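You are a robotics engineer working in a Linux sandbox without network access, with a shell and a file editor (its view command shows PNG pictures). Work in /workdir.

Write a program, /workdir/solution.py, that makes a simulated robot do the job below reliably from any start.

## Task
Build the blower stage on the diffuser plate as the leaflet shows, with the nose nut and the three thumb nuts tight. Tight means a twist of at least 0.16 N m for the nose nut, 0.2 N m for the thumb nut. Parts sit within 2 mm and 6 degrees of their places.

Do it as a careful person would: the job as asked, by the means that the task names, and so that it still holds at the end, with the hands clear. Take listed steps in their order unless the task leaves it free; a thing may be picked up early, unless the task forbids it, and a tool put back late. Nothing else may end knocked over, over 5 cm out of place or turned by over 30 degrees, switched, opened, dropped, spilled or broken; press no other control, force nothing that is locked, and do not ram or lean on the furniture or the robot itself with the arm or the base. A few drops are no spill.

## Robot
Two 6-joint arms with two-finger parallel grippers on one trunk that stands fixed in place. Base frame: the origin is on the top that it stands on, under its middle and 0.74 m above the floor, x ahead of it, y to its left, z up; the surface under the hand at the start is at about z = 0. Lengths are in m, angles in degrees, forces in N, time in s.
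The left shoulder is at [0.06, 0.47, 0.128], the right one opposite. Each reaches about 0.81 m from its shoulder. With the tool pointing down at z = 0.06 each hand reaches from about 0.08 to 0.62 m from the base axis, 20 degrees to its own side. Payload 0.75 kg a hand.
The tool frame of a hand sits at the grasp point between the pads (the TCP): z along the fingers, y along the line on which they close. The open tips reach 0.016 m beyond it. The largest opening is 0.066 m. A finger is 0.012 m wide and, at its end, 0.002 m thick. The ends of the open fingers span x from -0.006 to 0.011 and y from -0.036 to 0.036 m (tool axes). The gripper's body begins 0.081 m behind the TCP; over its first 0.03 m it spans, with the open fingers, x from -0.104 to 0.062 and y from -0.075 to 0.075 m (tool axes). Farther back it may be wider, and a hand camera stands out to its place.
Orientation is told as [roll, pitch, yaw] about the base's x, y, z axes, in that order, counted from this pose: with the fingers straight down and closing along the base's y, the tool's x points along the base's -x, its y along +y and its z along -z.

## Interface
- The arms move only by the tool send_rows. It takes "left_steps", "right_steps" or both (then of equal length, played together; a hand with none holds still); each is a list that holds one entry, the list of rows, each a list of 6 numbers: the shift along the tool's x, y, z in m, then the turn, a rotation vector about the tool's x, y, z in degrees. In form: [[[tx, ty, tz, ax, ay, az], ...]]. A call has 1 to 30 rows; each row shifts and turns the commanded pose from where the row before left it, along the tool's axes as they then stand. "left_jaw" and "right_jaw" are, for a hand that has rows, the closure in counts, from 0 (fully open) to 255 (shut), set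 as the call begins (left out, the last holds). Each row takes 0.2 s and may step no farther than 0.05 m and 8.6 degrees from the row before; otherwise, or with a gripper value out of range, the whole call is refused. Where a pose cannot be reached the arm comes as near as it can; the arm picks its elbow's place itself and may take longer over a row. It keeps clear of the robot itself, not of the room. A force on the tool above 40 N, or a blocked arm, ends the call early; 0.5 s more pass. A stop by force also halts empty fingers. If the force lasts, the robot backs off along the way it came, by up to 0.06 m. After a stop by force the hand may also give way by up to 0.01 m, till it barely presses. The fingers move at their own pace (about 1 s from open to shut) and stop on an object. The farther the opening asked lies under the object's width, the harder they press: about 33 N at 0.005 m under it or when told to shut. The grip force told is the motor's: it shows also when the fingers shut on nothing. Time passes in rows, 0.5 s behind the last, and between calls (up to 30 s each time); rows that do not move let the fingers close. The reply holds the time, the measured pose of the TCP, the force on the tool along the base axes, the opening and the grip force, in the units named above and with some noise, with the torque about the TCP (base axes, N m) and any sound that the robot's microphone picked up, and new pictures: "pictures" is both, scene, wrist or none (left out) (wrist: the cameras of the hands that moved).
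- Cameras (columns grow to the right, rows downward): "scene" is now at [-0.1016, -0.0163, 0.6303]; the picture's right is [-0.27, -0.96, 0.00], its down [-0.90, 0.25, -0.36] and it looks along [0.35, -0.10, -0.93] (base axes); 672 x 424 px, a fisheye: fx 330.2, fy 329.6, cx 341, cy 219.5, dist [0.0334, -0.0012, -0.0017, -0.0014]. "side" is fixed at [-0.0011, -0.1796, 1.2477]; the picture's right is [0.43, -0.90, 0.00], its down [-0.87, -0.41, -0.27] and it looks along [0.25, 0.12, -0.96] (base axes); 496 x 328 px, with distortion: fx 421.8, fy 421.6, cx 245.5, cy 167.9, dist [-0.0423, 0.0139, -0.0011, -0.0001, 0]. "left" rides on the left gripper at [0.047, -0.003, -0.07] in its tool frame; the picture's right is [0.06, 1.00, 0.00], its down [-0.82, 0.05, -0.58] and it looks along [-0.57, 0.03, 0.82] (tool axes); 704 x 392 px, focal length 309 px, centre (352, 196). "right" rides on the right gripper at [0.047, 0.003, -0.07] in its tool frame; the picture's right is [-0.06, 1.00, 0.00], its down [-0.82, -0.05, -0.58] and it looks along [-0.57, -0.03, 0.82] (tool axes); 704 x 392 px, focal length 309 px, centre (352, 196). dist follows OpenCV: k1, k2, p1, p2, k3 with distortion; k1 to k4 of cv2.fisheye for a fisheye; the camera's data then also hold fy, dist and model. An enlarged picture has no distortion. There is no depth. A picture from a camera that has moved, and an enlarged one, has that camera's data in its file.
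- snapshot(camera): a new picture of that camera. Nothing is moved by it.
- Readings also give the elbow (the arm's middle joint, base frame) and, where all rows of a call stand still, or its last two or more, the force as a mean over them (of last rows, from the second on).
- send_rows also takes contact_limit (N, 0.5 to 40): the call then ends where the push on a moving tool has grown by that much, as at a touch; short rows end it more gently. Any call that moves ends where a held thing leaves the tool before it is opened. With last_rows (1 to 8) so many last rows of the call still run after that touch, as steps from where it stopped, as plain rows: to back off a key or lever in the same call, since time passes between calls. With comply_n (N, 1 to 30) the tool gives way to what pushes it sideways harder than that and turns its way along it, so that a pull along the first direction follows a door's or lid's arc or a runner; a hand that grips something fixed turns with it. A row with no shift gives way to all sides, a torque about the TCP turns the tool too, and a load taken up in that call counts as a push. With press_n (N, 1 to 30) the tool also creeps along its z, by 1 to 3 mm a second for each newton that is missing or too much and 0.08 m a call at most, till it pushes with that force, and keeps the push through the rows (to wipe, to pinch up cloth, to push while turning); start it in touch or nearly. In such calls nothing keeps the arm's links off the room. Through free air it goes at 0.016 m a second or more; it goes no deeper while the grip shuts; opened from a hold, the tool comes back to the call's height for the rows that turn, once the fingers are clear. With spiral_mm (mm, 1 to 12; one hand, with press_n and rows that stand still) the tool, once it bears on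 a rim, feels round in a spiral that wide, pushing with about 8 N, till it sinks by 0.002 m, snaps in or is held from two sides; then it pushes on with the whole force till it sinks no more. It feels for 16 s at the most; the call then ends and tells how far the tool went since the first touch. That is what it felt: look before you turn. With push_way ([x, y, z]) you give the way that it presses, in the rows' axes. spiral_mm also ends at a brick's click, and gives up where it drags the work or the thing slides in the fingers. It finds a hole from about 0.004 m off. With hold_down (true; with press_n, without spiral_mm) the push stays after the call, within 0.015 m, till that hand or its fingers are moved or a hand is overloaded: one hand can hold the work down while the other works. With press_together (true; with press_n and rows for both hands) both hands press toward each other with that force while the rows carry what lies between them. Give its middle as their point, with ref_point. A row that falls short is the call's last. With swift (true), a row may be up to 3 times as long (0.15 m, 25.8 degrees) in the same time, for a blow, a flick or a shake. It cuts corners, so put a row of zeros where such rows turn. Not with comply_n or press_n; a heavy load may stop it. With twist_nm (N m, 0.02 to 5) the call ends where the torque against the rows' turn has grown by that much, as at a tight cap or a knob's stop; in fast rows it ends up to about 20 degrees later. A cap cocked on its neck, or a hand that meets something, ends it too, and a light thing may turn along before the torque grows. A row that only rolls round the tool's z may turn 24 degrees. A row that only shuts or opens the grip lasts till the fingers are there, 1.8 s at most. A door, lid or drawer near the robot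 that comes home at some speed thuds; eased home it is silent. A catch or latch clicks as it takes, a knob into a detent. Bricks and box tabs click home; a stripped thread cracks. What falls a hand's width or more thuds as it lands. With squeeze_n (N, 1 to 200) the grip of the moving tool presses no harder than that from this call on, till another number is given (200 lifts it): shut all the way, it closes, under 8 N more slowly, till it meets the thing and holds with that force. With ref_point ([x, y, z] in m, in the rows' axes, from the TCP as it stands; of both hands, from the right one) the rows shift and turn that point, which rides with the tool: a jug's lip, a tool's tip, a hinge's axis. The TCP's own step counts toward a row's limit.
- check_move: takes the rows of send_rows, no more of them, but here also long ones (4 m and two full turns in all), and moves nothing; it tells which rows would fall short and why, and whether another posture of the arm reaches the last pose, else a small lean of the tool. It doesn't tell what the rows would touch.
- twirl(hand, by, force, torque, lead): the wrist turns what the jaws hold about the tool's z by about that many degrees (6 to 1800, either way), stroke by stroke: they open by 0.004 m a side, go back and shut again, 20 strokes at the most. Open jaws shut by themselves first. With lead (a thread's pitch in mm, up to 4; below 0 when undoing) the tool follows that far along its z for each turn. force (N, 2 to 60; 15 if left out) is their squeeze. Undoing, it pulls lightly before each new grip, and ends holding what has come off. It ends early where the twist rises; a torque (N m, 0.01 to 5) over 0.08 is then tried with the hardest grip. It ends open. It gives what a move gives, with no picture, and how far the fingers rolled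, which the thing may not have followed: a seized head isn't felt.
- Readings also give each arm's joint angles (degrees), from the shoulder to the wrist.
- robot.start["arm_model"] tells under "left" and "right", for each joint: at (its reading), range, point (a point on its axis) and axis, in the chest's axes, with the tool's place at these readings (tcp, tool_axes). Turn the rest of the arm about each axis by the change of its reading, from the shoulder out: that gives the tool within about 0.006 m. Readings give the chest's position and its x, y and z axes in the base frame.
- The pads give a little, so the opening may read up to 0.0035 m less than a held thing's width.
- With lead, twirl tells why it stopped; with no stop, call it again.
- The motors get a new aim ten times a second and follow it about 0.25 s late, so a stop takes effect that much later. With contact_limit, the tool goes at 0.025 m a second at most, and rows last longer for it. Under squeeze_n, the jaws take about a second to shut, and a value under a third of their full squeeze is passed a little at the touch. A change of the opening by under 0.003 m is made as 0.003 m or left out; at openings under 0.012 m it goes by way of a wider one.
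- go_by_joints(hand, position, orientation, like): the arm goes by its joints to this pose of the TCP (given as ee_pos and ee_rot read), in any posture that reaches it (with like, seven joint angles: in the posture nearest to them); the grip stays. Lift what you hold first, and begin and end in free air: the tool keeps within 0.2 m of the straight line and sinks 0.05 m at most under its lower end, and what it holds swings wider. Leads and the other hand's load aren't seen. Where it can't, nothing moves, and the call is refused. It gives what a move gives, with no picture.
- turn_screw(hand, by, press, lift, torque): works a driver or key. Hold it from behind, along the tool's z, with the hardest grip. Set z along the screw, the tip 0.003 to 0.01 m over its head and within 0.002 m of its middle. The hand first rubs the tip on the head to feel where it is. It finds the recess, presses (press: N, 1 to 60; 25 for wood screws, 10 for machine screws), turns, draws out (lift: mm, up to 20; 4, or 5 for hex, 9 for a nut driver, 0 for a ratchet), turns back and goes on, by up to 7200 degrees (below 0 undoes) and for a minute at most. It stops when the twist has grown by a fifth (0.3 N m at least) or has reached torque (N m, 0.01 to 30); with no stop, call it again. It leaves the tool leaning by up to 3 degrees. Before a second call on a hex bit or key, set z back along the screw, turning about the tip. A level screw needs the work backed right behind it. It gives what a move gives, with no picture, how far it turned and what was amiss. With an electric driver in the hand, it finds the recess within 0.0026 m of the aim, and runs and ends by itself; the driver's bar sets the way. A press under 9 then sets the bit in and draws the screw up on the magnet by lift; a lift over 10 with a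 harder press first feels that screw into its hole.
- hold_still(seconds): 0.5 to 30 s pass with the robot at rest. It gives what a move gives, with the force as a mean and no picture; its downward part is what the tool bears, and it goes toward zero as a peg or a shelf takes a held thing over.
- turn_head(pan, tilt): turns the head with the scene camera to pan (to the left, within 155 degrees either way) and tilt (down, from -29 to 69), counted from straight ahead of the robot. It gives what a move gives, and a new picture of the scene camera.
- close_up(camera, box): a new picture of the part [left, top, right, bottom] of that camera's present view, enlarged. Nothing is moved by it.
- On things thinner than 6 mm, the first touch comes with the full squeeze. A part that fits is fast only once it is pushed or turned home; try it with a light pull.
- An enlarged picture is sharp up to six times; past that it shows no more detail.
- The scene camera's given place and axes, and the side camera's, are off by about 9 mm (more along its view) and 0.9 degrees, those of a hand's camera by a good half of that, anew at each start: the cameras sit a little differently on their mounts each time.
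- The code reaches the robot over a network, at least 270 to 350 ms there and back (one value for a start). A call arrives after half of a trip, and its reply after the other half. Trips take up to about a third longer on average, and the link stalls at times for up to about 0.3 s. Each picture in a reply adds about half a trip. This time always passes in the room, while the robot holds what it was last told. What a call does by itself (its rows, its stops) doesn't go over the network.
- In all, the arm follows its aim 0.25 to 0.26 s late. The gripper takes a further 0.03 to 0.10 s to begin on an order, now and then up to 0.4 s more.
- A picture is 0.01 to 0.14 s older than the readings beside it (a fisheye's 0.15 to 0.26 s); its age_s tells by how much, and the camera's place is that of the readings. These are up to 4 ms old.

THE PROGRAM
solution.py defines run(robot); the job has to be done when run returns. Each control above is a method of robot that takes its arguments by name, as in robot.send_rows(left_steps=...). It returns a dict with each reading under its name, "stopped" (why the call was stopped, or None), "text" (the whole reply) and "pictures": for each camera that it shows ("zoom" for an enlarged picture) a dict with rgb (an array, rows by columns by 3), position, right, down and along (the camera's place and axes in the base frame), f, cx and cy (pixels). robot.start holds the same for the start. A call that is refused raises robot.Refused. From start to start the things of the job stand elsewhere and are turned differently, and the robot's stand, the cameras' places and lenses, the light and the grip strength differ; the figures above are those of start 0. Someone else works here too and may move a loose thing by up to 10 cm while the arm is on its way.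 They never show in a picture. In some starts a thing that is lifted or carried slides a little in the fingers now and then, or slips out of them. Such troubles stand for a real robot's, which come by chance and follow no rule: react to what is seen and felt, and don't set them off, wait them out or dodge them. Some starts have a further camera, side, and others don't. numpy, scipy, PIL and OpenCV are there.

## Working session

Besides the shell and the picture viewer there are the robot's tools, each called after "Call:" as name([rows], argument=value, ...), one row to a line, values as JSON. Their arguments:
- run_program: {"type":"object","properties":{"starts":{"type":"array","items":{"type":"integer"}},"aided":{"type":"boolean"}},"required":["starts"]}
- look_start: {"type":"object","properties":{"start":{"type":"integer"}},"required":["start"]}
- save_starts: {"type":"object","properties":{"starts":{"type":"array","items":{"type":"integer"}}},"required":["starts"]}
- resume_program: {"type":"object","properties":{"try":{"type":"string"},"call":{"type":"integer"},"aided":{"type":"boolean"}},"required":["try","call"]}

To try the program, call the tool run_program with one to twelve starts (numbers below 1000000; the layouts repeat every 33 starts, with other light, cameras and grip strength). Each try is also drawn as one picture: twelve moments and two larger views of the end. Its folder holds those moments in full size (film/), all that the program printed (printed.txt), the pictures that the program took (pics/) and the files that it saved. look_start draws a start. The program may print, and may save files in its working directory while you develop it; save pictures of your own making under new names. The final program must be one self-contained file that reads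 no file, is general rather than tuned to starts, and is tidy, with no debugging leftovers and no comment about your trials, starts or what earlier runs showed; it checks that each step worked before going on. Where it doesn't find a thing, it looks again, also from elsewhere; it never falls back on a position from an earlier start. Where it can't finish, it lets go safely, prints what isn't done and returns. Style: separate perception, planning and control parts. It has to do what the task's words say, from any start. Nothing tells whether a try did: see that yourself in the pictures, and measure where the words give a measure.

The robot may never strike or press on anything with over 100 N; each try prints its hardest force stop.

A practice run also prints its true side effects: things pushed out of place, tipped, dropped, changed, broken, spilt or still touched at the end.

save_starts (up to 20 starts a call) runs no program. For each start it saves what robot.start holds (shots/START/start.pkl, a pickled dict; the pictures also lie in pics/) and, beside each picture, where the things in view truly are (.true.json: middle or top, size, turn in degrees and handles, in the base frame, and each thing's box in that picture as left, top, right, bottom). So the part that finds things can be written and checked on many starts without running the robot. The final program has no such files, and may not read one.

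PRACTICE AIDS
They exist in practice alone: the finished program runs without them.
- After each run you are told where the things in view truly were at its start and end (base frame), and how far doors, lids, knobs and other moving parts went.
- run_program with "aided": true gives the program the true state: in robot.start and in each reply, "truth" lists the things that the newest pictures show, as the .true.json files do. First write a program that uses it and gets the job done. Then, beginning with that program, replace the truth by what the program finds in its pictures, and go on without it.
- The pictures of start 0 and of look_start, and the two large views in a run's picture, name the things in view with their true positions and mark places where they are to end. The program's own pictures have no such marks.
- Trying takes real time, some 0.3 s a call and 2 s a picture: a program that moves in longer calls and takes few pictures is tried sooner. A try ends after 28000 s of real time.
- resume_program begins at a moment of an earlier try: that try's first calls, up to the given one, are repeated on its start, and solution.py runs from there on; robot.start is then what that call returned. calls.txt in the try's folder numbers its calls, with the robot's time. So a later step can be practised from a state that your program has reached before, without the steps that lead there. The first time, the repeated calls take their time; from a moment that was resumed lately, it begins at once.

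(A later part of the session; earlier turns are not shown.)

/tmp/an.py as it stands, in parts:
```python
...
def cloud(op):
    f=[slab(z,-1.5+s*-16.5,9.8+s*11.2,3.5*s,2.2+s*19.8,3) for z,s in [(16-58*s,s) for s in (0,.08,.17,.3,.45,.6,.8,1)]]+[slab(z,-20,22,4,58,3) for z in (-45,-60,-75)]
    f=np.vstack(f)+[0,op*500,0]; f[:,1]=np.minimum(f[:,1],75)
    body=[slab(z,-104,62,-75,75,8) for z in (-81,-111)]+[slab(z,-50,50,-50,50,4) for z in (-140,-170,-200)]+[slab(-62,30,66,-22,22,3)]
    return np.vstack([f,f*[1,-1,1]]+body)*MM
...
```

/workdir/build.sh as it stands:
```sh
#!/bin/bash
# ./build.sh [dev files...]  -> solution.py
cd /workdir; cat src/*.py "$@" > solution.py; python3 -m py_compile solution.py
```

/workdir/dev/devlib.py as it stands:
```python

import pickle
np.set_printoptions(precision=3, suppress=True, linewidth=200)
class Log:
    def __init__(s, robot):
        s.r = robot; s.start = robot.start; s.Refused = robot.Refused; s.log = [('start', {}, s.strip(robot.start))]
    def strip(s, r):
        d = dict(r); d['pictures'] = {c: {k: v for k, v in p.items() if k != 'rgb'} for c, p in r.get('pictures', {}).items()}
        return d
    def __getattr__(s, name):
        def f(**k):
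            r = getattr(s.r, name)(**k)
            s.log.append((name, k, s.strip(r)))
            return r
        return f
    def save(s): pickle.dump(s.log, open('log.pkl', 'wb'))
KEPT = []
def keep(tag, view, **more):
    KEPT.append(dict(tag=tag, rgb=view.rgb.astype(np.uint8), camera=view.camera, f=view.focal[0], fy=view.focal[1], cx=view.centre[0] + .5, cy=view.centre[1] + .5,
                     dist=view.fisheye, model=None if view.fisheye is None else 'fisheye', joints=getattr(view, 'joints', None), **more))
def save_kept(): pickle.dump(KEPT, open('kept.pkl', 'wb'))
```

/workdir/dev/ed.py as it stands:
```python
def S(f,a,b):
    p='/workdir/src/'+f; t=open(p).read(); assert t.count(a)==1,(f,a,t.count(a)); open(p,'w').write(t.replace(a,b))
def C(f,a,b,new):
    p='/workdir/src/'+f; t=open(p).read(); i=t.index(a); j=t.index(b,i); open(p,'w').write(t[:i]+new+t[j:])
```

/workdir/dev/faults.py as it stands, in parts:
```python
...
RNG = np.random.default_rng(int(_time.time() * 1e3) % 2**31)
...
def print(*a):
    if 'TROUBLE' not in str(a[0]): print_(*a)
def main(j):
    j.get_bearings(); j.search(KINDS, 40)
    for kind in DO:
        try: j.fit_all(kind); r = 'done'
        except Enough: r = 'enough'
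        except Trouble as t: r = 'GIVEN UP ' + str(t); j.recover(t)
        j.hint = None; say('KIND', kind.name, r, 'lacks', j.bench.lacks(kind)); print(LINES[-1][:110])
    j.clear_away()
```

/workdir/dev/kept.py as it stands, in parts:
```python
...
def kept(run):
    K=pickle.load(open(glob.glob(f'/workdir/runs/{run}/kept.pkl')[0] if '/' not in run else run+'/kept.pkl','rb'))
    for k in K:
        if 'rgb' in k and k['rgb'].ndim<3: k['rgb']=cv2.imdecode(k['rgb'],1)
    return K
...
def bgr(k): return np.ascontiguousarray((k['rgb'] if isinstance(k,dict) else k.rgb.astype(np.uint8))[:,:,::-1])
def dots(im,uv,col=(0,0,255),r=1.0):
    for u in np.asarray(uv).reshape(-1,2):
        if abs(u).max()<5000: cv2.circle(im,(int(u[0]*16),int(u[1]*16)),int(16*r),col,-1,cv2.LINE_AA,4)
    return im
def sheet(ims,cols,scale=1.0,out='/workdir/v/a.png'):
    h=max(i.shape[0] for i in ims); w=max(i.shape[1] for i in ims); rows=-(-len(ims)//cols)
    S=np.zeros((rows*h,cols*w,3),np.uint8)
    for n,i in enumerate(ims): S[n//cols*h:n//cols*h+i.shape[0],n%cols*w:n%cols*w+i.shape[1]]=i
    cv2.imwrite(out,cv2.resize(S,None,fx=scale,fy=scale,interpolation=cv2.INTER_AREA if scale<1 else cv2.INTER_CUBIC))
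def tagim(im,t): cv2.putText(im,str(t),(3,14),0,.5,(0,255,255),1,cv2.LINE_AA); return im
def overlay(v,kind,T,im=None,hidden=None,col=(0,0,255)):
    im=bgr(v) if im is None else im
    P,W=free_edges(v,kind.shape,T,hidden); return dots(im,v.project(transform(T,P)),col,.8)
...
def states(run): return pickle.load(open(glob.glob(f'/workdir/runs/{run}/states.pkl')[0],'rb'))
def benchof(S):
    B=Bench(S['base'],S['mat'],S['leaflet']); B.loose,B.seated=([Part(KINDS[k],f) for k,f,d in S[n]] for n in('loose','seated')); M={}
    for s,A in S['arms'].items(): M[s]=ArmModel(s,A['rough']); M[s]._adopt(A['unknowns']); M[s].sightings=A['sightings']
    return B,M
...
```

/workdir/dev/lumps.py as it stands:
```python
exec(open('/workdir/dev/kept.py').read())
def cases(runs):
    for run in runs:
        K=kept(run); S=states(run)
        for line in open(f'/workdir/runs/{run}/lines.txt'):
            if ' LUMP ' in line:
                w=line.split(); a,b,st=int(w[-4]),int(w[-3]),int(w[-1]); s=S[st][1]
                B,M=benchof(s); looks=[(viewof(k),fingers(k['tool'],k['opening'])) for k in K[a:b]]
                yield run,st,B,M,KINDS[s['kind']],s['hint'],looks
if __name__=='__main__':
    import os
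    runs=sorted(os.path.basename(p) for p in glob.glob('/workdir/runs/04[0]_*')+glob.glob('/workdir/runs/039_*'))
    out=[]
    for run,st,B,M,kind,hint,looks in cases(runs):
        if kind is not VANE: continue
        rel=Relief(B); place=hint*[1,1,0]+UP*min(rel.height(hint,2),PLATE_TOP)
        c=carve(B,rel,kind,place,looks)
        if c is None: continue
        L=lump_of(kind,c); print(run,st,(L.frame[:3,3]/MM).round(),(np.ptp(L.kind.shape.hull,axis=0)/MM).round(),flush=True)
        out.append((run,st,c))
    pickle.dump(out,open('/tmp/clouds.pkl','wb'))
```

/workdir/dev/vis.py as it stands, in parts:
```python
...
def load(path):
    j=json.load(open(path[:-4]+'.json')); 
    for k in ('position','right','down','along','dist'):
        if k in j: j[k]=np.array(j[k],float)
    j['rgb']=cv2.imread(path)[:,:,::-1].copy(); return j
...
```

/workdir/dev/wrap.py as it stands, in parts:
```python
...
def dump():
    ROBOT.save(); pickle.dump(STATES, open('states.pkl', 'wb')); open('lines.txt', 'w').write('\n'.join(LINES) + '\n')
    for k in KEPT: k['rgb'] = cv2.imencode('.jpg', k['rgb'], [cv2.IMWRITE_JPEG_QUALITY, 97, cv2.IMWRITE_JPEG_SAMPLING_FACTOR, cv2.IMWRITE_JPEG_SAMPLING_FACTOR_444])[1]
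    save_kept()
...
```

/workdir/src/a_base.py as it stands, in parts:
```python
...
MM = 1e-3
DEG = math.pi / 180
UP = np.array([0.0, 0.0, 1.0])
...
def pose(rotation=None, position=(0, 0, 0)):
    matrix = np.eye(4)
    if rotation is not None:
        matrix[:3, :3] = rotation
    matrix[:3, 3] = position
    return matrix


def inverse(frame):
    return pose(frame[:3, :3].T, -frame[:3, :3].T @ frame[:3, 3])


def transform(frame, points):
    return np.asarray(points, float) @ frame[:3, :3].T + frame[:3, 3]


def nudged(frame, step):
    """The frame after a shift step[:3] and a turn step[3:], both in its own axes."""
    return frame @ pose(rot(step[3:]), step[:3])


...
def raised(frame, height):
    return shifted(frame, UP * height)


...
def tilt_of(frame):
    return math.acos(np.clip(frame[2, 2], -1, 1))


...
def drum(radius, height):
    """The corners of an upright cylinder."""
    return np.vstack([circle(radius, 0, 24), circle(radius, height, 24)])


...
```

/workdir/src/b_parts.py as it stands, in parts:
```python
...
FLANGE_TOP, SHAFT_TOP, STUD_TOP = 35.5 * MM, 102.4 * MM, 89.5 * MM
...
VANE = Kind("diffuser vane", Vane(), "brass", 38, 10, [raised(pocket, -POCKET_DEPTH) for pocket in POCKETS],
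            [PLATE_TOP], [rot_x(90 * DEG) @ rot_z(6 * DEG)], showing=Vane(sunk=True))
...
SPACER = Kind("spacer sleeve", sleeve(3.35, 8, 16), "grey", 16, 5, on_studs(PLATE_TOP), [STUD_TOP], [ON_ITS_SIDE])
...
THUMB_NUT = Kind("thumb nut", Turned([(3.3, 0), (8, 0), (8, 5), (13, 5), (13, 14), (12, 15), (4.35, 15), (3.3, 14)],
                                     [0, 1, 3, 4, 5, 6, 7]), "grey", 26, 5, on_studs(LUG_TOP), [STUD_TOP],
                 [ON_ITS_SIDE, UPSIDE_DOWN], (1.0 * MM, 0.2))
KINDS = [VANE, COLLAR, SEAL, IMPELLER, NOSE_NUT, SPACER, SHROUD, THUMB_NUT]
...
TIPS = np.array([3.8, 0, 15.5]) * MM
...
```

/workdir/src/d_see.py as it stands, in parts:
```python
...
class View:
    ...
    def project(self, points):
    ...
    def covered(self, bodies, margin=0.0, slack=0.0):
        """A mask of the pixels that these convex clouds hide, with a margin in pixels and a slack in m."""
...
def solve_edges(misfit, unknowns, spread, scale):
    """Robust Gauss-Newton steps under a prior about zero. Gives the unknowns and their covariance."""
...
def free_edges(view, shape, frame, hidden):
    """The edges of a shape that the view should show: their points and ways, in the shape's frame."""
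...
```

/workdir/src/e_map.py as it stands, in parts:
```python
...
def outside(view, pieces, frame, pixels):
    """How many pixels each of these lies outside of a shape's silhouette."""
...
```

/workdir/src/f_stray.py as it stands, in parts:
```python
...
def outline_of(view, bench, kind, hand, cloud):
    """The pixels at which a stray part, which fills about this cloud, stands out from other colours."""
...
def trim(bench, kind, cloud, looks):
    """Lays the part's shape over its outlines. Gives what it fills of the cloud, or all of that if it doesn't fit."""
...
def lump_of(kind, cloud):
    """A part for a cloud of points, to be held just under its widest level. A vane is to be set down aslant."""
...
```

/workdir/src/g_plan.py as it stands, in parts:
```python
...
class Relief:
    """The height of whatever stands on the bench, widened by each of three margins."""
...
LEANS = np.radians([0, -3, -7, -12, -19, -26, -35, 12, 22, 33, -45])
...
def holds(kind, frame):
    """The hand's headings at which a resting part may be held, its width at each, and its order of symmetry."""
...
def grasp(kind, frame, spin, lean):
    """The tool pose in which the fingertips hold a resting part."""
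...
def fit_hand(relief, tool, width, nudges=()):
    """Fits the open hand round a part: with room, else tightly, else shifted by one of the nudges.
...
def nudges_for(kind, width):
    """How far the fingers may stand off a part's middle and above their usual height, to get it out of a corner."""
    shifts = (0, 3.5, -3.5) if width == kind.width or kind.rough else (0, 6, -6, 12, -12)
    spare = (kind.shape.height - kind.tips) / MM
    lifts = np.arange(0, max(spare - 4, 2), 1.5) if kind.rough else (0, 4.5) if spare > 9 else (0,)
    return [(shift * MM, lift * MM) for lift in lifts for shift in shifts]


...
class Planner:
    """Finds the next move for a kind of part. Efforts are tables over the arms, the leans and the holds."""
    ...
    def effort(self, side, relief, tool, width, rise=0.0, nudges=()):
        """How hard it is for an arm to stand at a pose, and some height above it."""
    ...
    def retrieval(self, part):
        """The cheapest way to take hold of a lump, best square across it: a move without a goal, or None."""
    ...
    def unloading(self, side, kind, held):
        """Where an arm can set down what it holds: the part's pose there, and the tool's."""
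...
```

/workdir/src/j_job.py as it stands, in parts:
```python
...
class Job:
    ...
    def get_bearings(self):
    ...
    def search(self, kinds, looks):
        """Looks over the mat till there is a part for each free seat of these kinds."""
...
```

View /workdir/v/a.png

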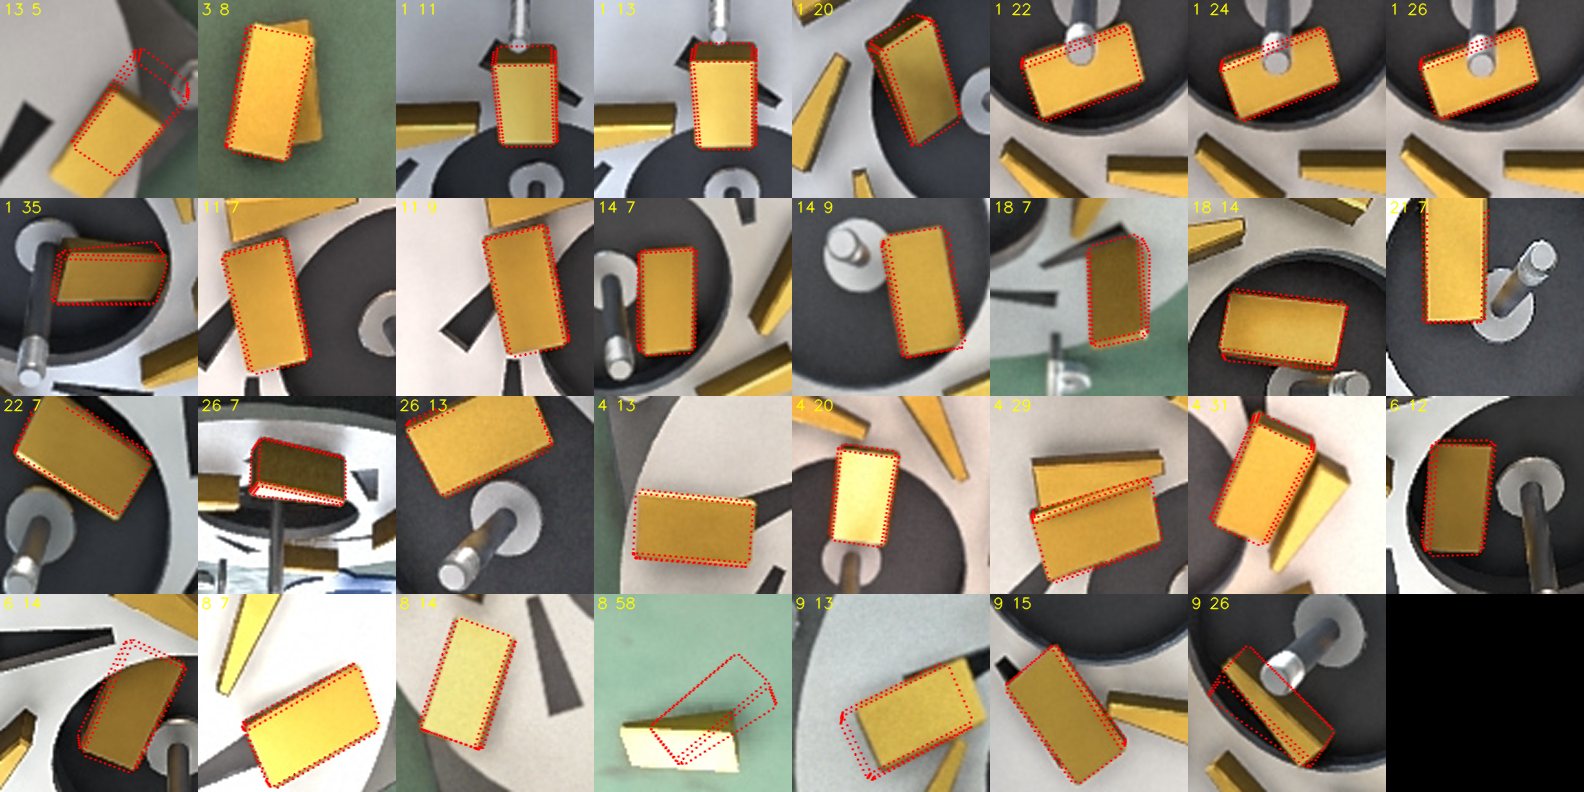

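```bash
cd /workdir && cat > /tmp/e4.py <<'EOF'
exec(open('/workdir/dev/ed.py').read())
C('f_stray.py','def trim(bench','def lump_of','''def fit_stray(bench, kind, cloud, looks):
    """Lays a part's shape over its outlines in many views, starting from a cloud. Gives its pose, or None."""
    outlines = [(view, outline_of(view, bench, kind, hand, cloud)) for view, hand in looks]
    centred = pose(None, -UP * kind.shape.height / 2)

    def misfit(frame, margin=0.5):
        return np.concatenate([outside(view, kind.shape.pieces, frame @ centred, pixels)
                               for view, pixels in outlines]) - margin

    def refined(start):
        values, spread = np.zeros(7), np.r_[[10 * MM] * 3, [1.0] * 3, 0.7]
        for scale in (3, 1.5, 0.7):
            values = solve_edges(lambda step: misfit(nudged(start, step[:6]), step[6]), values, spread, scale)[0]
        frame = nudged(start, values[:6])
        return np.mean(np.clip(misfit(frame, values[6]), -2, 4) ** 2), frame @ centred

    starts = [pose(turn, cloud.mean(0)) for turn in Rotation.random(400, 1).as_matrix()]
    starts.sort(key=lambda frame: abs(misfit(frame)).mean())
    cost, frame = min(map(refined, starts[:16]), key=lambda fit: fit[0])
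    fit_stray.last = frame, cost, outlines
    return frame if cost < 3 else None


def filling(shape, frame):
    """A cloud of points, in levels, that fills a shape at a pose."""
    corners = transform(frame, shape.hull)
    spans = [slice(low + 0.2 * MM, high, 1 * MM) for low, high in zip(corners.min(0), corners.max(0))]
    cells = np.mgrid[spans].reshape(3, -1).T
    faces = [ConvexHull(transform(frame, piece)).equations for piece in shape.pieces]
    return cells[np.any([(cells @ face[:, :3].T + face[:, 3]).max(1) < 0.3 * MM for face in faces], 0)]


''')
S('f_stray.py','''    masks = {"warm": warmth > 0.3, "blue"''','''    warm = warmth > np.where(rgb[..., 0] > 225, 0.2, 0.3)
    masks = {"warm": warm, "blue"''')
S('f_stray.py','''        unlike.append(free & ~like)''','''        unlike.append(free & ~like & (view.rgb[..., 0] < 250))''')
EOF
python3 /tmp/e4.py; python3 dev/lumps.py > /tmp/lumps.txt; cat > dev/trimtest.py <<'EOF'
exec(open('/workdir/dev/lumps.py').read().split("if __name__")[0])
import time
C={(r,s):c for r,s,c in pickle.load(open('/tmp/clouds.pkl','rb'))}; out=[]; ims=[]
for run,st,B,M,kind,hint,looks in cases(sorted({r for r,s in C})):
    if (run,st) not in C: continue
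    t0=time.time(); fit_stray(B,kind,C[run,st],looks); f,cost,ol=fit_stray.last; c=filling(kind.shape,f)
    print(run[4:],st,(np.ptp(C[run,st],axis=0)/MM).round(),(transform(f,UP*.0105)/MM).round(1),'tilt',round(tilt_of(f)/DEG),'low',(transform(f,kind.shape.hull)[:,2].min()/MM).round(1),'cost',round(cost,2),round(time.time()-t0,1),flush=True)
    out.append((run,st,c)); v,px=max(ol,key=lambda o:len(o[1])); im=overlay(v,kind,f); u=np.clip(v.project(f[:3,3]).astype(int),45,v.size-46)
    im=bgr(v)[u[1]-45:u[1]+45,u[0]-45:u[0]+45]; im=cv2.resize(im,None,fx=2.2,fy=2.2,interpolation=cv2.INTER_CUBIC)
    P,_=free_edges(v,kind.shape,f,None); dots(im,(v.project(transform(f,P))-u+45.5)*2.2-.5,r=.6); ims.append(tagim(im,f'{run[9:]} {st}'))
sheet(ims,8); pickle.dump(out,open('/tmp/clouds2.pkl','wb'))
EOF
python3 dev/trimtest.py
```

```text
start13 5 [21. 24. 13.] [68.3 73.8 54.5] tilt 89 low 48.5 cost 1.69 2.2
start3 8 [22. 39. 21.] [ 54.6 159.1  12.5] tilt 84 low 3.7 cost 0.47 2.0
start1 11 [34. 42. 23.] [-27.4  45.7  54.6] tilt 90 low 50.3 cost 0.85 2.0
start1 13 [34. 40. 20.] [-27.1  46.   54.7] tilt 90 low 50.1 cost 0.87 2.0
start1 20 [40. 26. 30.] [13.3 23.4 45.7] tilt 108 low 32.0 cost 2.48 2.3
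start1 22 [43. 34. 18.] [15.7 18.1 37.4] tilt 92 low 32.9 cost 1.67 1.6
start1 24 [43. 34. 16.] [15.6 20.6 37.5] tilt 92 low 32.8 cost 1.67 1.8
start1 26 [43. 34. 16.] [16.9 19.1 37.3] tilt 90 low 33.3 cost 1.54 1.9
start1 35 [39. 30. 20.] [23.7  4.1 40.1] tilt 92 low 34.5 cost 1.9 2.0
start11 7 [38. 42. 21.] [-48.   -7.8  54.4] tilt 94 low 49.4 cost 1.31 2.1
start11 9 [38. 40. 20.] [-47.9  -8.1  54.5] tilt 86 low 49.6 cost 1.26 1.9
start14 7 [34. 45. 20.] [-15.4  15.6  39.7] tilt 84 low 34.5 cost 1.64 2.3
start14 9 [27. 40. 18.] [-15.1  18.1  39.7] tilt 87 low 33.9 cost 1.52 2.1
start18 7 [20. 20. 36.] [ 14.1 -71.3  67.7] tilt 89 low 48.4 cost 1.05 2.1
start18 14 [42. 30. 20.] [-15.  15.  40.] tilt 105 low 33.1 cost 3.04 2.1
start21 7 [30. 42. 18.] [ 12.3 -17.6  39.5] tilt 95 low 33.1 cost 2.2 1.6
start22 7 [44. 28. 15.] [-2.2 26.  36.4] tilt 91 low 31.8 cost 2.24 1.8
start26 7 [36. 22. 24.] [21.1 78.7 61.2] tilt 2 low 50.2 cost 0.82 2.2
start26 13 [36. 42. 21.] [-17.4  17.2  36.8] tilt 85 low 31.8 cost 1.7 2.2
start4 13 [39. 27. 13.] [ 75.6 -34.7  54.4] tilt 85 low 49.4 cost 0.65 2.2
start4 20 [27. 39. 27.] [-3.6 28.7 46.6] tilt 95 low 31.4 cost 1.3 2.2
start4 29 [40. 38. 26.] [-48.1   8.1  54.3] tilt 89 low 50.0 cost 0.67 2.1
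start4 31 [40. 34. 23.] [-47.9   8.1  54.3] tilt 93 low 49.3 cost 0.71 1.9
start6 12 [34. 45. 18.] [-22.2 -11.9  37.9] tilt 83 low 32.7 cost 2.44 1.9
start6 14 [24. 45. 18.] [-22.9   9.3  37.6] tilt 94 low 32.6 cost 1.39 1.9
start8 7 [39. 24. 16.] [-58.7  57.   54.8] tilt 90 low 50.7 cost 0.63 1.9
start8 14 [36. 40. 15.] [76.2 39.9 54.3] tilt 92 low 49.9 cost 0.37 1.7
start8 58 [37. 39. 14.] [-189.1  187.2    4.7] tilt 91 low 0.6 cost 0.76 1.6
start9 13 [24. 39. 15.] [38.8 54.9 54.4] tilt 90 low 50.2 cost 1.05 2.0
start9 15 [24. 39. 16.] [39.6 42.5 54.2] tilt 90 low 49.9 cost 1.05 1.9
start9 26 [24. 40. 27.] [27.5 14.6 42.7] tilt 18 low 31.2 cost 3.81 2.1
```

View /workdir/v/a.png

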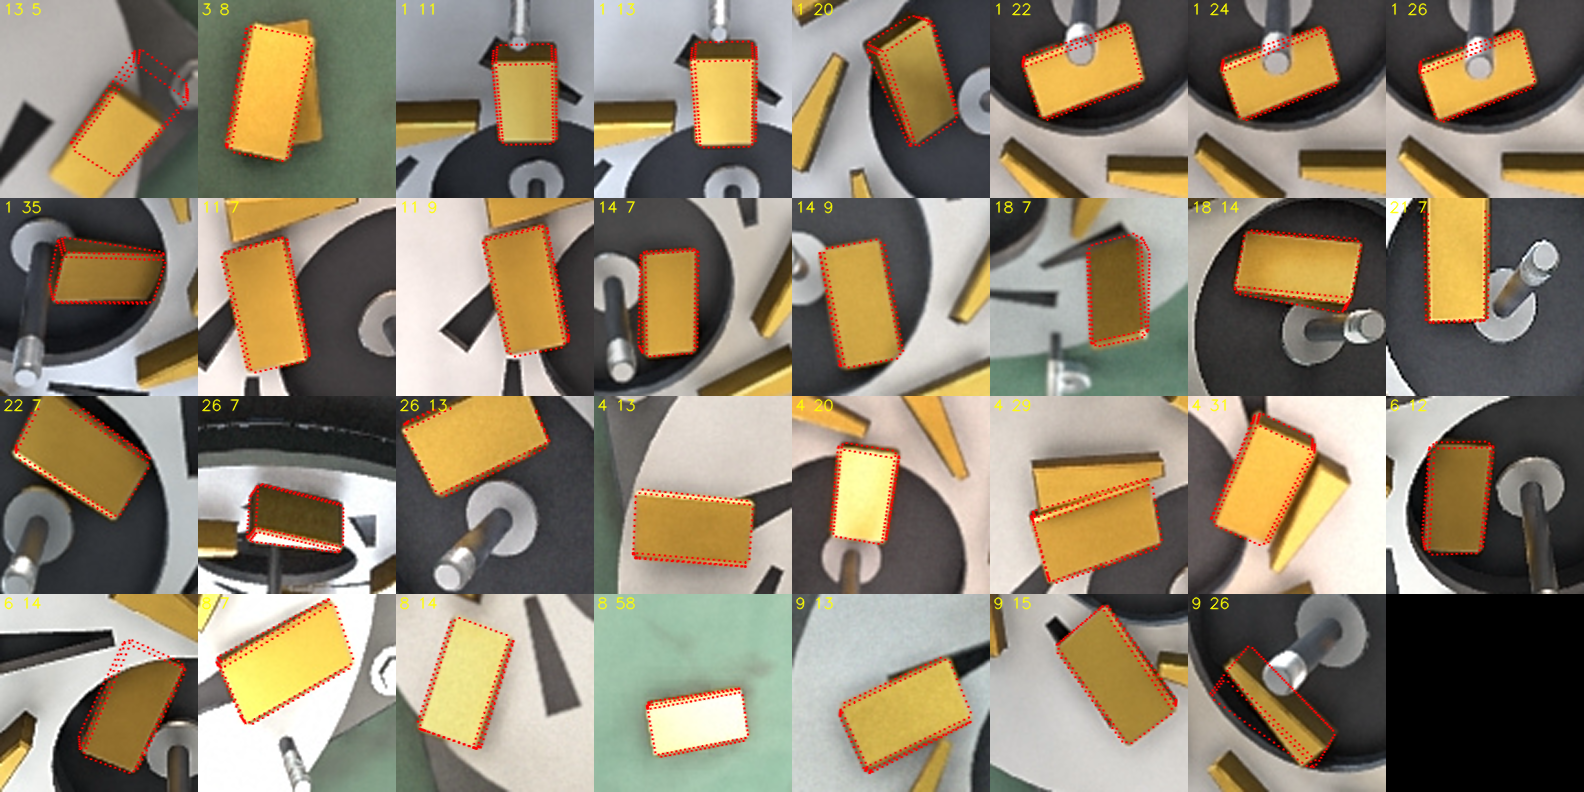

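```bash
cd /workdir && cat > /tmp/e5.py <<'EOF'
exec(open('/workdir/dev/ed.py').read())
S('f_stray.py','''    fit_stray.last = frame, cost, outlines
    return frame if cost < 3 else None
''','''    return frame
''')
S('f_stray.py','''    cost, frame = min(map(refined, starts[:16]), key=lambda fit: fit[0])
    return frame
''','''    return min(map(refined, starts[:16]), key=lambda fit: fit[0])[1]
''')
S('f_stray.py','starting from a cloud. Gives its pose, or None."""','starting from a cloud. Gives its pose."""')
S('f_stray.py','view.covered([cloud], 3) & (1 - blind)','view.covered([cloud], 3, 12 * MM) & (1 - blind)')
S('j_job.py','return None if cloud is None else lump_of(kind, cloud)','return None if cloud is None else lump_of(kind, filling(kind.shape, fit_stray(self.bench, kind, cloud, looks)))')
S('b_parts.py','''        self.hull = cloud[ConvexHull(cloud, qhull_options="QJ").vertices]
''','''        self.cloud, self.hull = cloud, cloud[ConvexHull(cloud, qhull_options="QJ").vertices]
''')
C('g_plan.py','    def retrieval(self, part):','    def unloading(','''    def retrieval(self, lump):
        """The best way to take hold of a lump: a move without a goal, or None."""
        kind, relief, moves = lump.kind, Relief(self.bench, lump), []
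        for side, lean, (spin, width) in itertools.product(self.models, LEANS, holds(kind, lump.frame)[0]):
            tool, nudges = grasp(kind, lump.frame, spin, lean), nudges_for(kind, width)
            if (cost := self.effort(side, relief, tool, width, 0, nudges)) < np.inf:
                cost += 400 / (1 + bite(fit_hand(relief, tool, width, nudges)[0], lump)) + (lean / (25 * DEG)) ** 2
                moves.append(Move(cost, side, lump, (spin, width), lean, None, None))
        return min((move for move in moves if move.cost < 150), key=lambda move: move.cost, default=None)

''')
S('g_plan.py','class Move:','''def bite(tool, lump):
    """How many points of a lump the worse placed of the two pads would bear on."""
    x, y, z = (transform(inverse(tool) @ lump.frame, lump.kind.shape.cloud) - TIPS).T
    sides = y[(abs(x) < 5 * MM) & (z < -0.5 * MM)]
    return min((side > side.max(initial=0) - 1.5 * MM).sum() for side in (sides, -sides))


class Move:''')
S('a_base.py','import functools\n','import functools\nimport itertools\n')
C('g_plan.py','''    shifts = (0, 3.5, -3.5) if width == kind.width or kind.rough''','''    return [(shift * MM''','''    spare = (kind.shape.height - kind.tips) / MM
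    if kind.rough:
        shifts, lifts = (0, 3.5, -3.5, 7, -7), np.arange(0, max(spare - 4, 2), 1.5)
    else:
        shifts, lifts = (0, 3.5, -3.5) if width == kind.width else (0, 6, -6, 12, -12), (0, 4.5) if spare > 9 else (0,)
''')
EOF
python3 /tmp/e5.py; cat > dev/retr.py <<'EOF'
exec(open('/workdir/dev/kept.py').read())
import time
for run,st,c in pickle.load(open('/tmp/clouds2.pkl','rb')):
    B,M=benchof(states(run)[st][1])
    t0=time.time(); L=lump_of(VANE,c); B.loose.append(L); m=Planner(B,M,[]).retrieval(L)
    s=f"{(np.ptp(L.kind.shape.hull,axis=0)/MM).round()} t{L.kind.tips/MM:.0f} "
    if m:
        g=grasp(L.kind,L.frame,m.spin,m.lean); f=fit_hand(Relief(B,L),g,m.width,nudges_for(L.kind,m.width)); d=(f[0]-g)[:3,3]/MM
        s+=f"{m.side[0]} l{m.lean/DEG:.0f} s{m.spin/DEG:.0f} w{m.width/MM:.0f}/{f[1]/MM:.0f} sh{np.hypot(*d[:2]):.1f} up{d[2]:.1f} tips{transform(f[0],TIPS)[2]/MM:.1f} bite{bite(f[0],L)} c{m.cost:.0f} {time.time()-t0:.0f}s"
    print(run[4:],st,(L.frame[:3,3]/MM).round(),s,flush=True)
EOF
python3 dev/retr.py
```

```text
start13 5 [68. 74. 48.] [22. 39. 15.] t2 l l0 s270 w22/30 sh0.0 up3.0 tips52.2 bite86 c31 1s
start3 8 [ 55. 159.   3.] [22. 39. 13.] t5 l l22 s216 w43/51 sh0.0 up3.0 tips12.2 bite19 c48 1s
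start1 11 [-27.  46.  49.] [22. 39. 11.] t2 r l-3 s270 w22/30 sh7.0 up1.5 tips52.6 bite107 c30 1s
start1 13 [-27.  46.  49.] [22. 39. 11.] t2 l l-3 s270 w22/30 sh7.0 up1.5 tips52.5 bite107 c30 1s
start1 20 [19. 24. 31.] [38. 39. 30.] t11 r l-7 s126 w26/31 sh7.0 up10.5 tips53.1 bite27 c49 2s
start1 22 [16. 18. 32.] [22. 39. 12.] t2 r l-19 s0 w39/44 sh7.0 up1.5 tips36.2 bite12 c60 1s
start1 24 [16. 21. 32.] [22. 39. 12.] t2 r l-19 s342 w42/50 sh3.5 up1.5 tips36.2 bite10 c63 1s
start1 26 [17. 19. 32.] [22. 39. 11.] t2 r l-26 s342 w42/50 sh7.0 up1.5 tips37.0 bite11 c61 1s
start1 35 [23.  4. 34.] [39. 22. 15.] t2 r l-7 s0 w22/30 sh0.0 up0.0 tips35.6 bite119 c5 1s
start11 7 [-48.  -8.  49.] [22. 39. 13.] t2 r l-3 s90 w22/30 sh0.0 up1.5 tips51.8 bite79 c31 1s
start11 9 [-48.  -8.  49.] [22. 39. 13.] t2 r l-3 s90 w23/31 sh0.0 up1.5 tips52.0 bite80 c31 1s
start14 7 [-15.  16.  34.] [39. 22. 14.] t2 r l22 s252 w42/50 sh0.0 up0.0 tips36.5 bite17 c25 2s
start14 9 [-15.  18.  33.] [39. 22. 12.] t2 r l-3 s54 w42/50 sh7.0 up0.0 tips34.8 bite26 c40 1s
start18 7 [ 15. -71.  48.] [12. 22. 38.] t2 l l0 s180 w22/30 sh0.0 up3.0 tips52.1 bite322 c28 2s
start18 14 [-15.  15.  32.] [40. 23. 17.] t2 r l-35 s108 w43/51 sh3.5 up1.5 tips37.4 bite24 c44 2s
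start21 7 [ 12. -18.  32.] [39. 22. 13.] t2 l l-7 s198 w32/40 sh7.0 up3.0 tips37.2 bite32 c39 1s
start22 7 [-3. 26. 31.] [39. 22. 13.] t2 l l-12 s90 w39/47 sh7.0 up1.5 tips34.6 bite15 c52 1s
start26 7 [21. 78. 49.] [13. 38. 21.] t2 l l-3 s270 w13/21 sh0.0 up1.5 tips52.6 bite215 c28 1s
start26 13 [-18.  17.  31.] [39. 22. 13.] t2 r l-3 s72 w42/50 sh7.0 up6.0 tips38.6 bite12 c59 1s
start4 13 [ 76. -35.  49.] [22. 39. 13.] t2 r l0 s270 w23/31 sh0.0 up1.5 tips51.6 bite82 c31 1s
start4 20 [-2. 20. 31.] [23. 37. 26.] t6 r l-12 s90 w24/32 sh0.0 up0.0 tips37.3 bite107 c6 4s
start4 29 [-48.   8.  49.] [39. 22. 12.] t2 l l0 s270 w39/47 sh0.0 up1.5 tips52.2 bite29 c39 2s
start4 31 [-48.   8.  48.] [39. 22. 12.] t2 l l0 s270 w39/47 sh0.0 up1.5 tips51.5 bite42 c35 2s
start6 12 [-22. -12.  32.] [22. 39. 13.] t2 r l-19 s180 w39/47 sh7.0 up1.5 tips36.0 bite14 c54 1s
start6 14 [-23.   9.  32.] [38. 21. 13.] t2 r l-26 s90 w38/43 sh7.0 up1.5 tips36.4 bite14 c57 1s
start8 7 [-58.  57.  50.] [22. 39. 11.] t2 l l0 s180 w39/57 sh0.0 up0.0 tips51.4 bite54 c7 1s
start8 14 [76. 40. 49.] [39. 22. 12.] t2 r l0 s0 w22/30 sh0.0 up1.5 tips52.1 bite82 c31 1s
start8 58 [-189.  187.   -0.] [39. 21. 12.] t2 r l0 s0 w21/39 sh0.0 up0.0 tips2.0 bite149 c3 1s
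start9 13 [39. 55. 49.] [22. 39. 11.] t2 r l0 s0 w39/47 sh0.0 up1.5 tips52.4 bite29 c39 1s
start9 15 [40. 43. 49.] [22. 39. 11.] t2 r l-7 s90 w22/30 sh7.0 up1.5 tips52.5 bite59 c33 1s
start9 26 [27. 14. 30.] [17. 40. 23.] t3 r l22 s180 w40/48 sh0.0 up15.0 tips49.7 bite6 c92 2s
```

```bash
cd /workdir && cat > /tmp/e6.py <<'EOF'
exec(open('/workdir/dev/ed.py').read())
S('b_parts.py','''PINS = [drum(4 * MM, SHAFT_TOP)] + [''','''PINS = [drum(4 * MM, SHAFT_TOP), drum(12 * MM, FLANGE_TOP)] + [''')
S('g_plan.py','''    x, y, z = (transform(inverse(tool) @ lump.frame, lump.kind.shape.cloud) - TIPS).T
''','''    x, y, z = (transform(inverse(raised(tool, -DIP)) @ lump.frame, lump.kind.shape.cloud) - TIPS).T
''')
S('g_plan.py','''STROKE = 155 * DEG
''','''STROKE = 155 * DEG
DIP = 1.5 * MM  # The fingers go so much deeper at a lump, which may be thin, and may touch what it lies on.
''')
S('j_job.py','''            return fit[:2]
''','''            return raised(fit[0], -DIP * kind.rough), fit[1]
''')
S('j_job.py','if miss > 3 * MM:','if miss > 3 * MM + DIP * kind.rough:')
EOF
python3 /tmp/e6.py; python3 dev/retr.py | grep " 3[0-9].\] "; python3 dev/plancheck.py 0 3 7 12 20 | cut -c1-260; grep -n "PINS" src/*.py
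```

```text
start1 20 [19. 24. 31.] [38. 39. 30.] t11 r l-7 s126 w26/31 sh7.0 up10.5 tips53.1 bite48 c43 2s
start1 22 [16. 18. 32.] [22. 39. 12.] t2 r l-19 s0 w39/44 sh7.0 up1.5 tips36.2 bite30 c42 1s
start1 24 [16. 21. 32.] [22. 39. 12.] t2 r l-19 s342 w42/50 sh3.5 up1.5 tips36.2 bite22 c44 1s
start1 26 [17. 19. 32.] [22. 39. 11.] t2 r l-19 s342 w42/50 sh7.0 up1.5 tips36.6 bite10 c63 1s
start1 35 [23.  4. 34.] [39. 22. 15.] t2 r l-7 s0 w22/30 sh0.0 up0.0 tips35.6 bite120 c5 1s
start14 7 [-15.  16.  34.] [39. 22. 14.] t2 r l22 s252 w42/50 sh0.0 up0.0 tips36.5 bite30 c16 2s
start14 9 [-15.  18.  33.] [39. 22. 12.] t2 r l-3 s54 w42/50 sh7.0 up0.0 tips34.8 bite23 c42 1s
start18 7 [ 15. -71.  48.] [12. 22. 38.] t2 l l0 s180 w22/30 sh0.0 up3.0 tips52.1 bite338 c28 2s
start18 14 [-15.  15.  32.] [40. 23. 17.] t2 r l-35 s108 w43/51 sh3.5 up1.5 tips37.4 bite26 c43 1s
start21 7 [ 12. -18.  32.] [39. 22. 13.] t2 r l0 s18 w32/40 sh7.0 up4.5 tips38.3 bite40 c37 2s
start22 7 [-3. 26. 31.] [39. 22. 13.] t2 l l-12 s90 w39/47 sh7.0 up1.5 tips34.6 bite32 c39 1s
start26 13 [-18.  17.  31.] [39. 22. 13.] t2 r l-19 s90 w39/47 sh7.0 up3.0 tips36.6 bite12 c58 2s
start4 20 [-2. 20. 31.] [23. 37. 26.] t6 r l-3 s90 w24/32 sh0.0 up0.0 tips36.8 bite112 c6 3s
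start6 12 [-22. -12.  32.] [22. 39. 13.] t2 r l-19 s180 w39/47 sh7.0 up1.5 tips36.0 bite32 c39 1s
start6 14 [-23.   9.  32.] [38. 21. 13.] t2 r l22 s270 w38/43 sh7.0 up1.5 tips36.1 bite39 c40 1s
start9 26 [27. 14. 30.] [17. 40. 23.] t3 r l22 s180 w40/48 sh0.0 up15.0 tips49.7 bite14 c62 2s
0 [0.31 0.  ] 19 vane r0:0 l0:0 l0:0 l0:0 l-3:0 l0:0 l0:3 l0:5 r12:8 | coll l12:4 | seal l0:3 | impe l-3:3 | nut l22>:10 l0:0 | slee r-3:0 r-12:4 r-12:4 | shro r0:0 | nut r0:0 r0>:4 l0:0 r0:6
3 [ 0.31 -0.1 ] 28 vane r0:0 l-3:0 r-3:0 r-12:1 r-26:3 l-7:3 l-26:4 l0>:7 r0:3 r12>:33 r0:3 | coll l22:3 | seal r-3:3 | impe l-26:6 | nut l22>:10 r0:0 | slee r-3:0 r0:3 r0:3 | shro r0:0 | nut r0:0 r0:0 r12>:7 r0:0
7 [ 0.31 -0.1 ] 28 vane r0:0 r0:0 r-3:0 l-7:0 l-3:3 l-26:3 l0w>:4 r0:0 l0>:7 r0:3 l12>:10 r0:3 | coll r0:0 | seal l-19:4 | impe r-7:3 | nut l22>:10 r0:0 | slee r-3:0 r12:9 | shro r0:0 | nut r0:0 r0:0 r0:0
12 [ 0.31 -0.1 ] 28 vane r0:0 l-3:0 l12:1 r-3:1 l-7:3 l-26:4 r0:5 l0w>:7 r0:3 l0w>:7 r0:3 | coll l22:3 | seal l-19:4 | impe l-26:6 | nut l22>:11 r0:0 | slee r-3:0 r12:4 r12:4 | shro r0:0 | nut r0:0 r0:0 r0:0
20 [ 0.31 -0.05] 19 vane l0:0 r0:0 l0:0 l-12:2 r-7:2 l0:3 l-7:3 l0w>:7 r0:3 r12w>:8 r0:3 | coll l-12:1 | seal l-7:3 | impe l-12:4 | nut l22>:10 r0:0 | slee r-3:0 r0:3 l-19:5 | shro r0:0 | nut r0:0 r0:0 r12>:9 r0:0
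src/b_parts.py:209:PINS = [drum(4 * MM, SHAFT_TOP), drum(12 * MM, FLANGE_TOP)] + [drum(3 * MM, STUD_TOP) + stud for stud in STUDS]
src/b_parts.py:210:PLATE_BODIES = ([box((-105, 105), (-105, 105), (0, 18)), drum(BORE_RADIUS, BORE_FLOOR), *PINS]
src/f_stray.py:31:        bodies += [*PINS, circle(BORE_RADIUS, PLATE_TOP, 24), *(transform(one, POCKET_CORNERS) for one in POCKETS)]
```

```bash
cd /workdir && cat > dev/m_f.py <<'EOF'
MODE = 'AB'[int(RNG.random() < .45)]
PLATE_DROPS = {VANE: (3, 6, 9, 12)} if MODE == 'A' else {SPACER: (2,), THUMB_NUT: (2,)}
MAT_DROPS = {} if MODE == 'A' else {k: (1,) for k in KINDS}
ONLY_DROP = ()
LIMIT = {} if MODE == 'A' else {THUMB_NUT: 2}
DO = [VANE] if MODE == 'A' else KINDS[1:]
EOF
python3 - <<'EOF'
p='/workdir/dev/faults.py'; t=open(p).read()
t=t.replace("    j.get_bearings(); j.search(KINDS, 40)\n","    j.get_bearings(); j.search(KINDS, 40); print('MODE', MODE)\n")
open(p,'w').write(t)
EOF
./build.sh dev/devlib.py dev/wrap.py dev/faults.py dev/m_f.py && python3 dev/lint.py | tail -1; rm -rf bak/src_041; cp -r src bak/src_041
```

```text
lines 2459 long []
```

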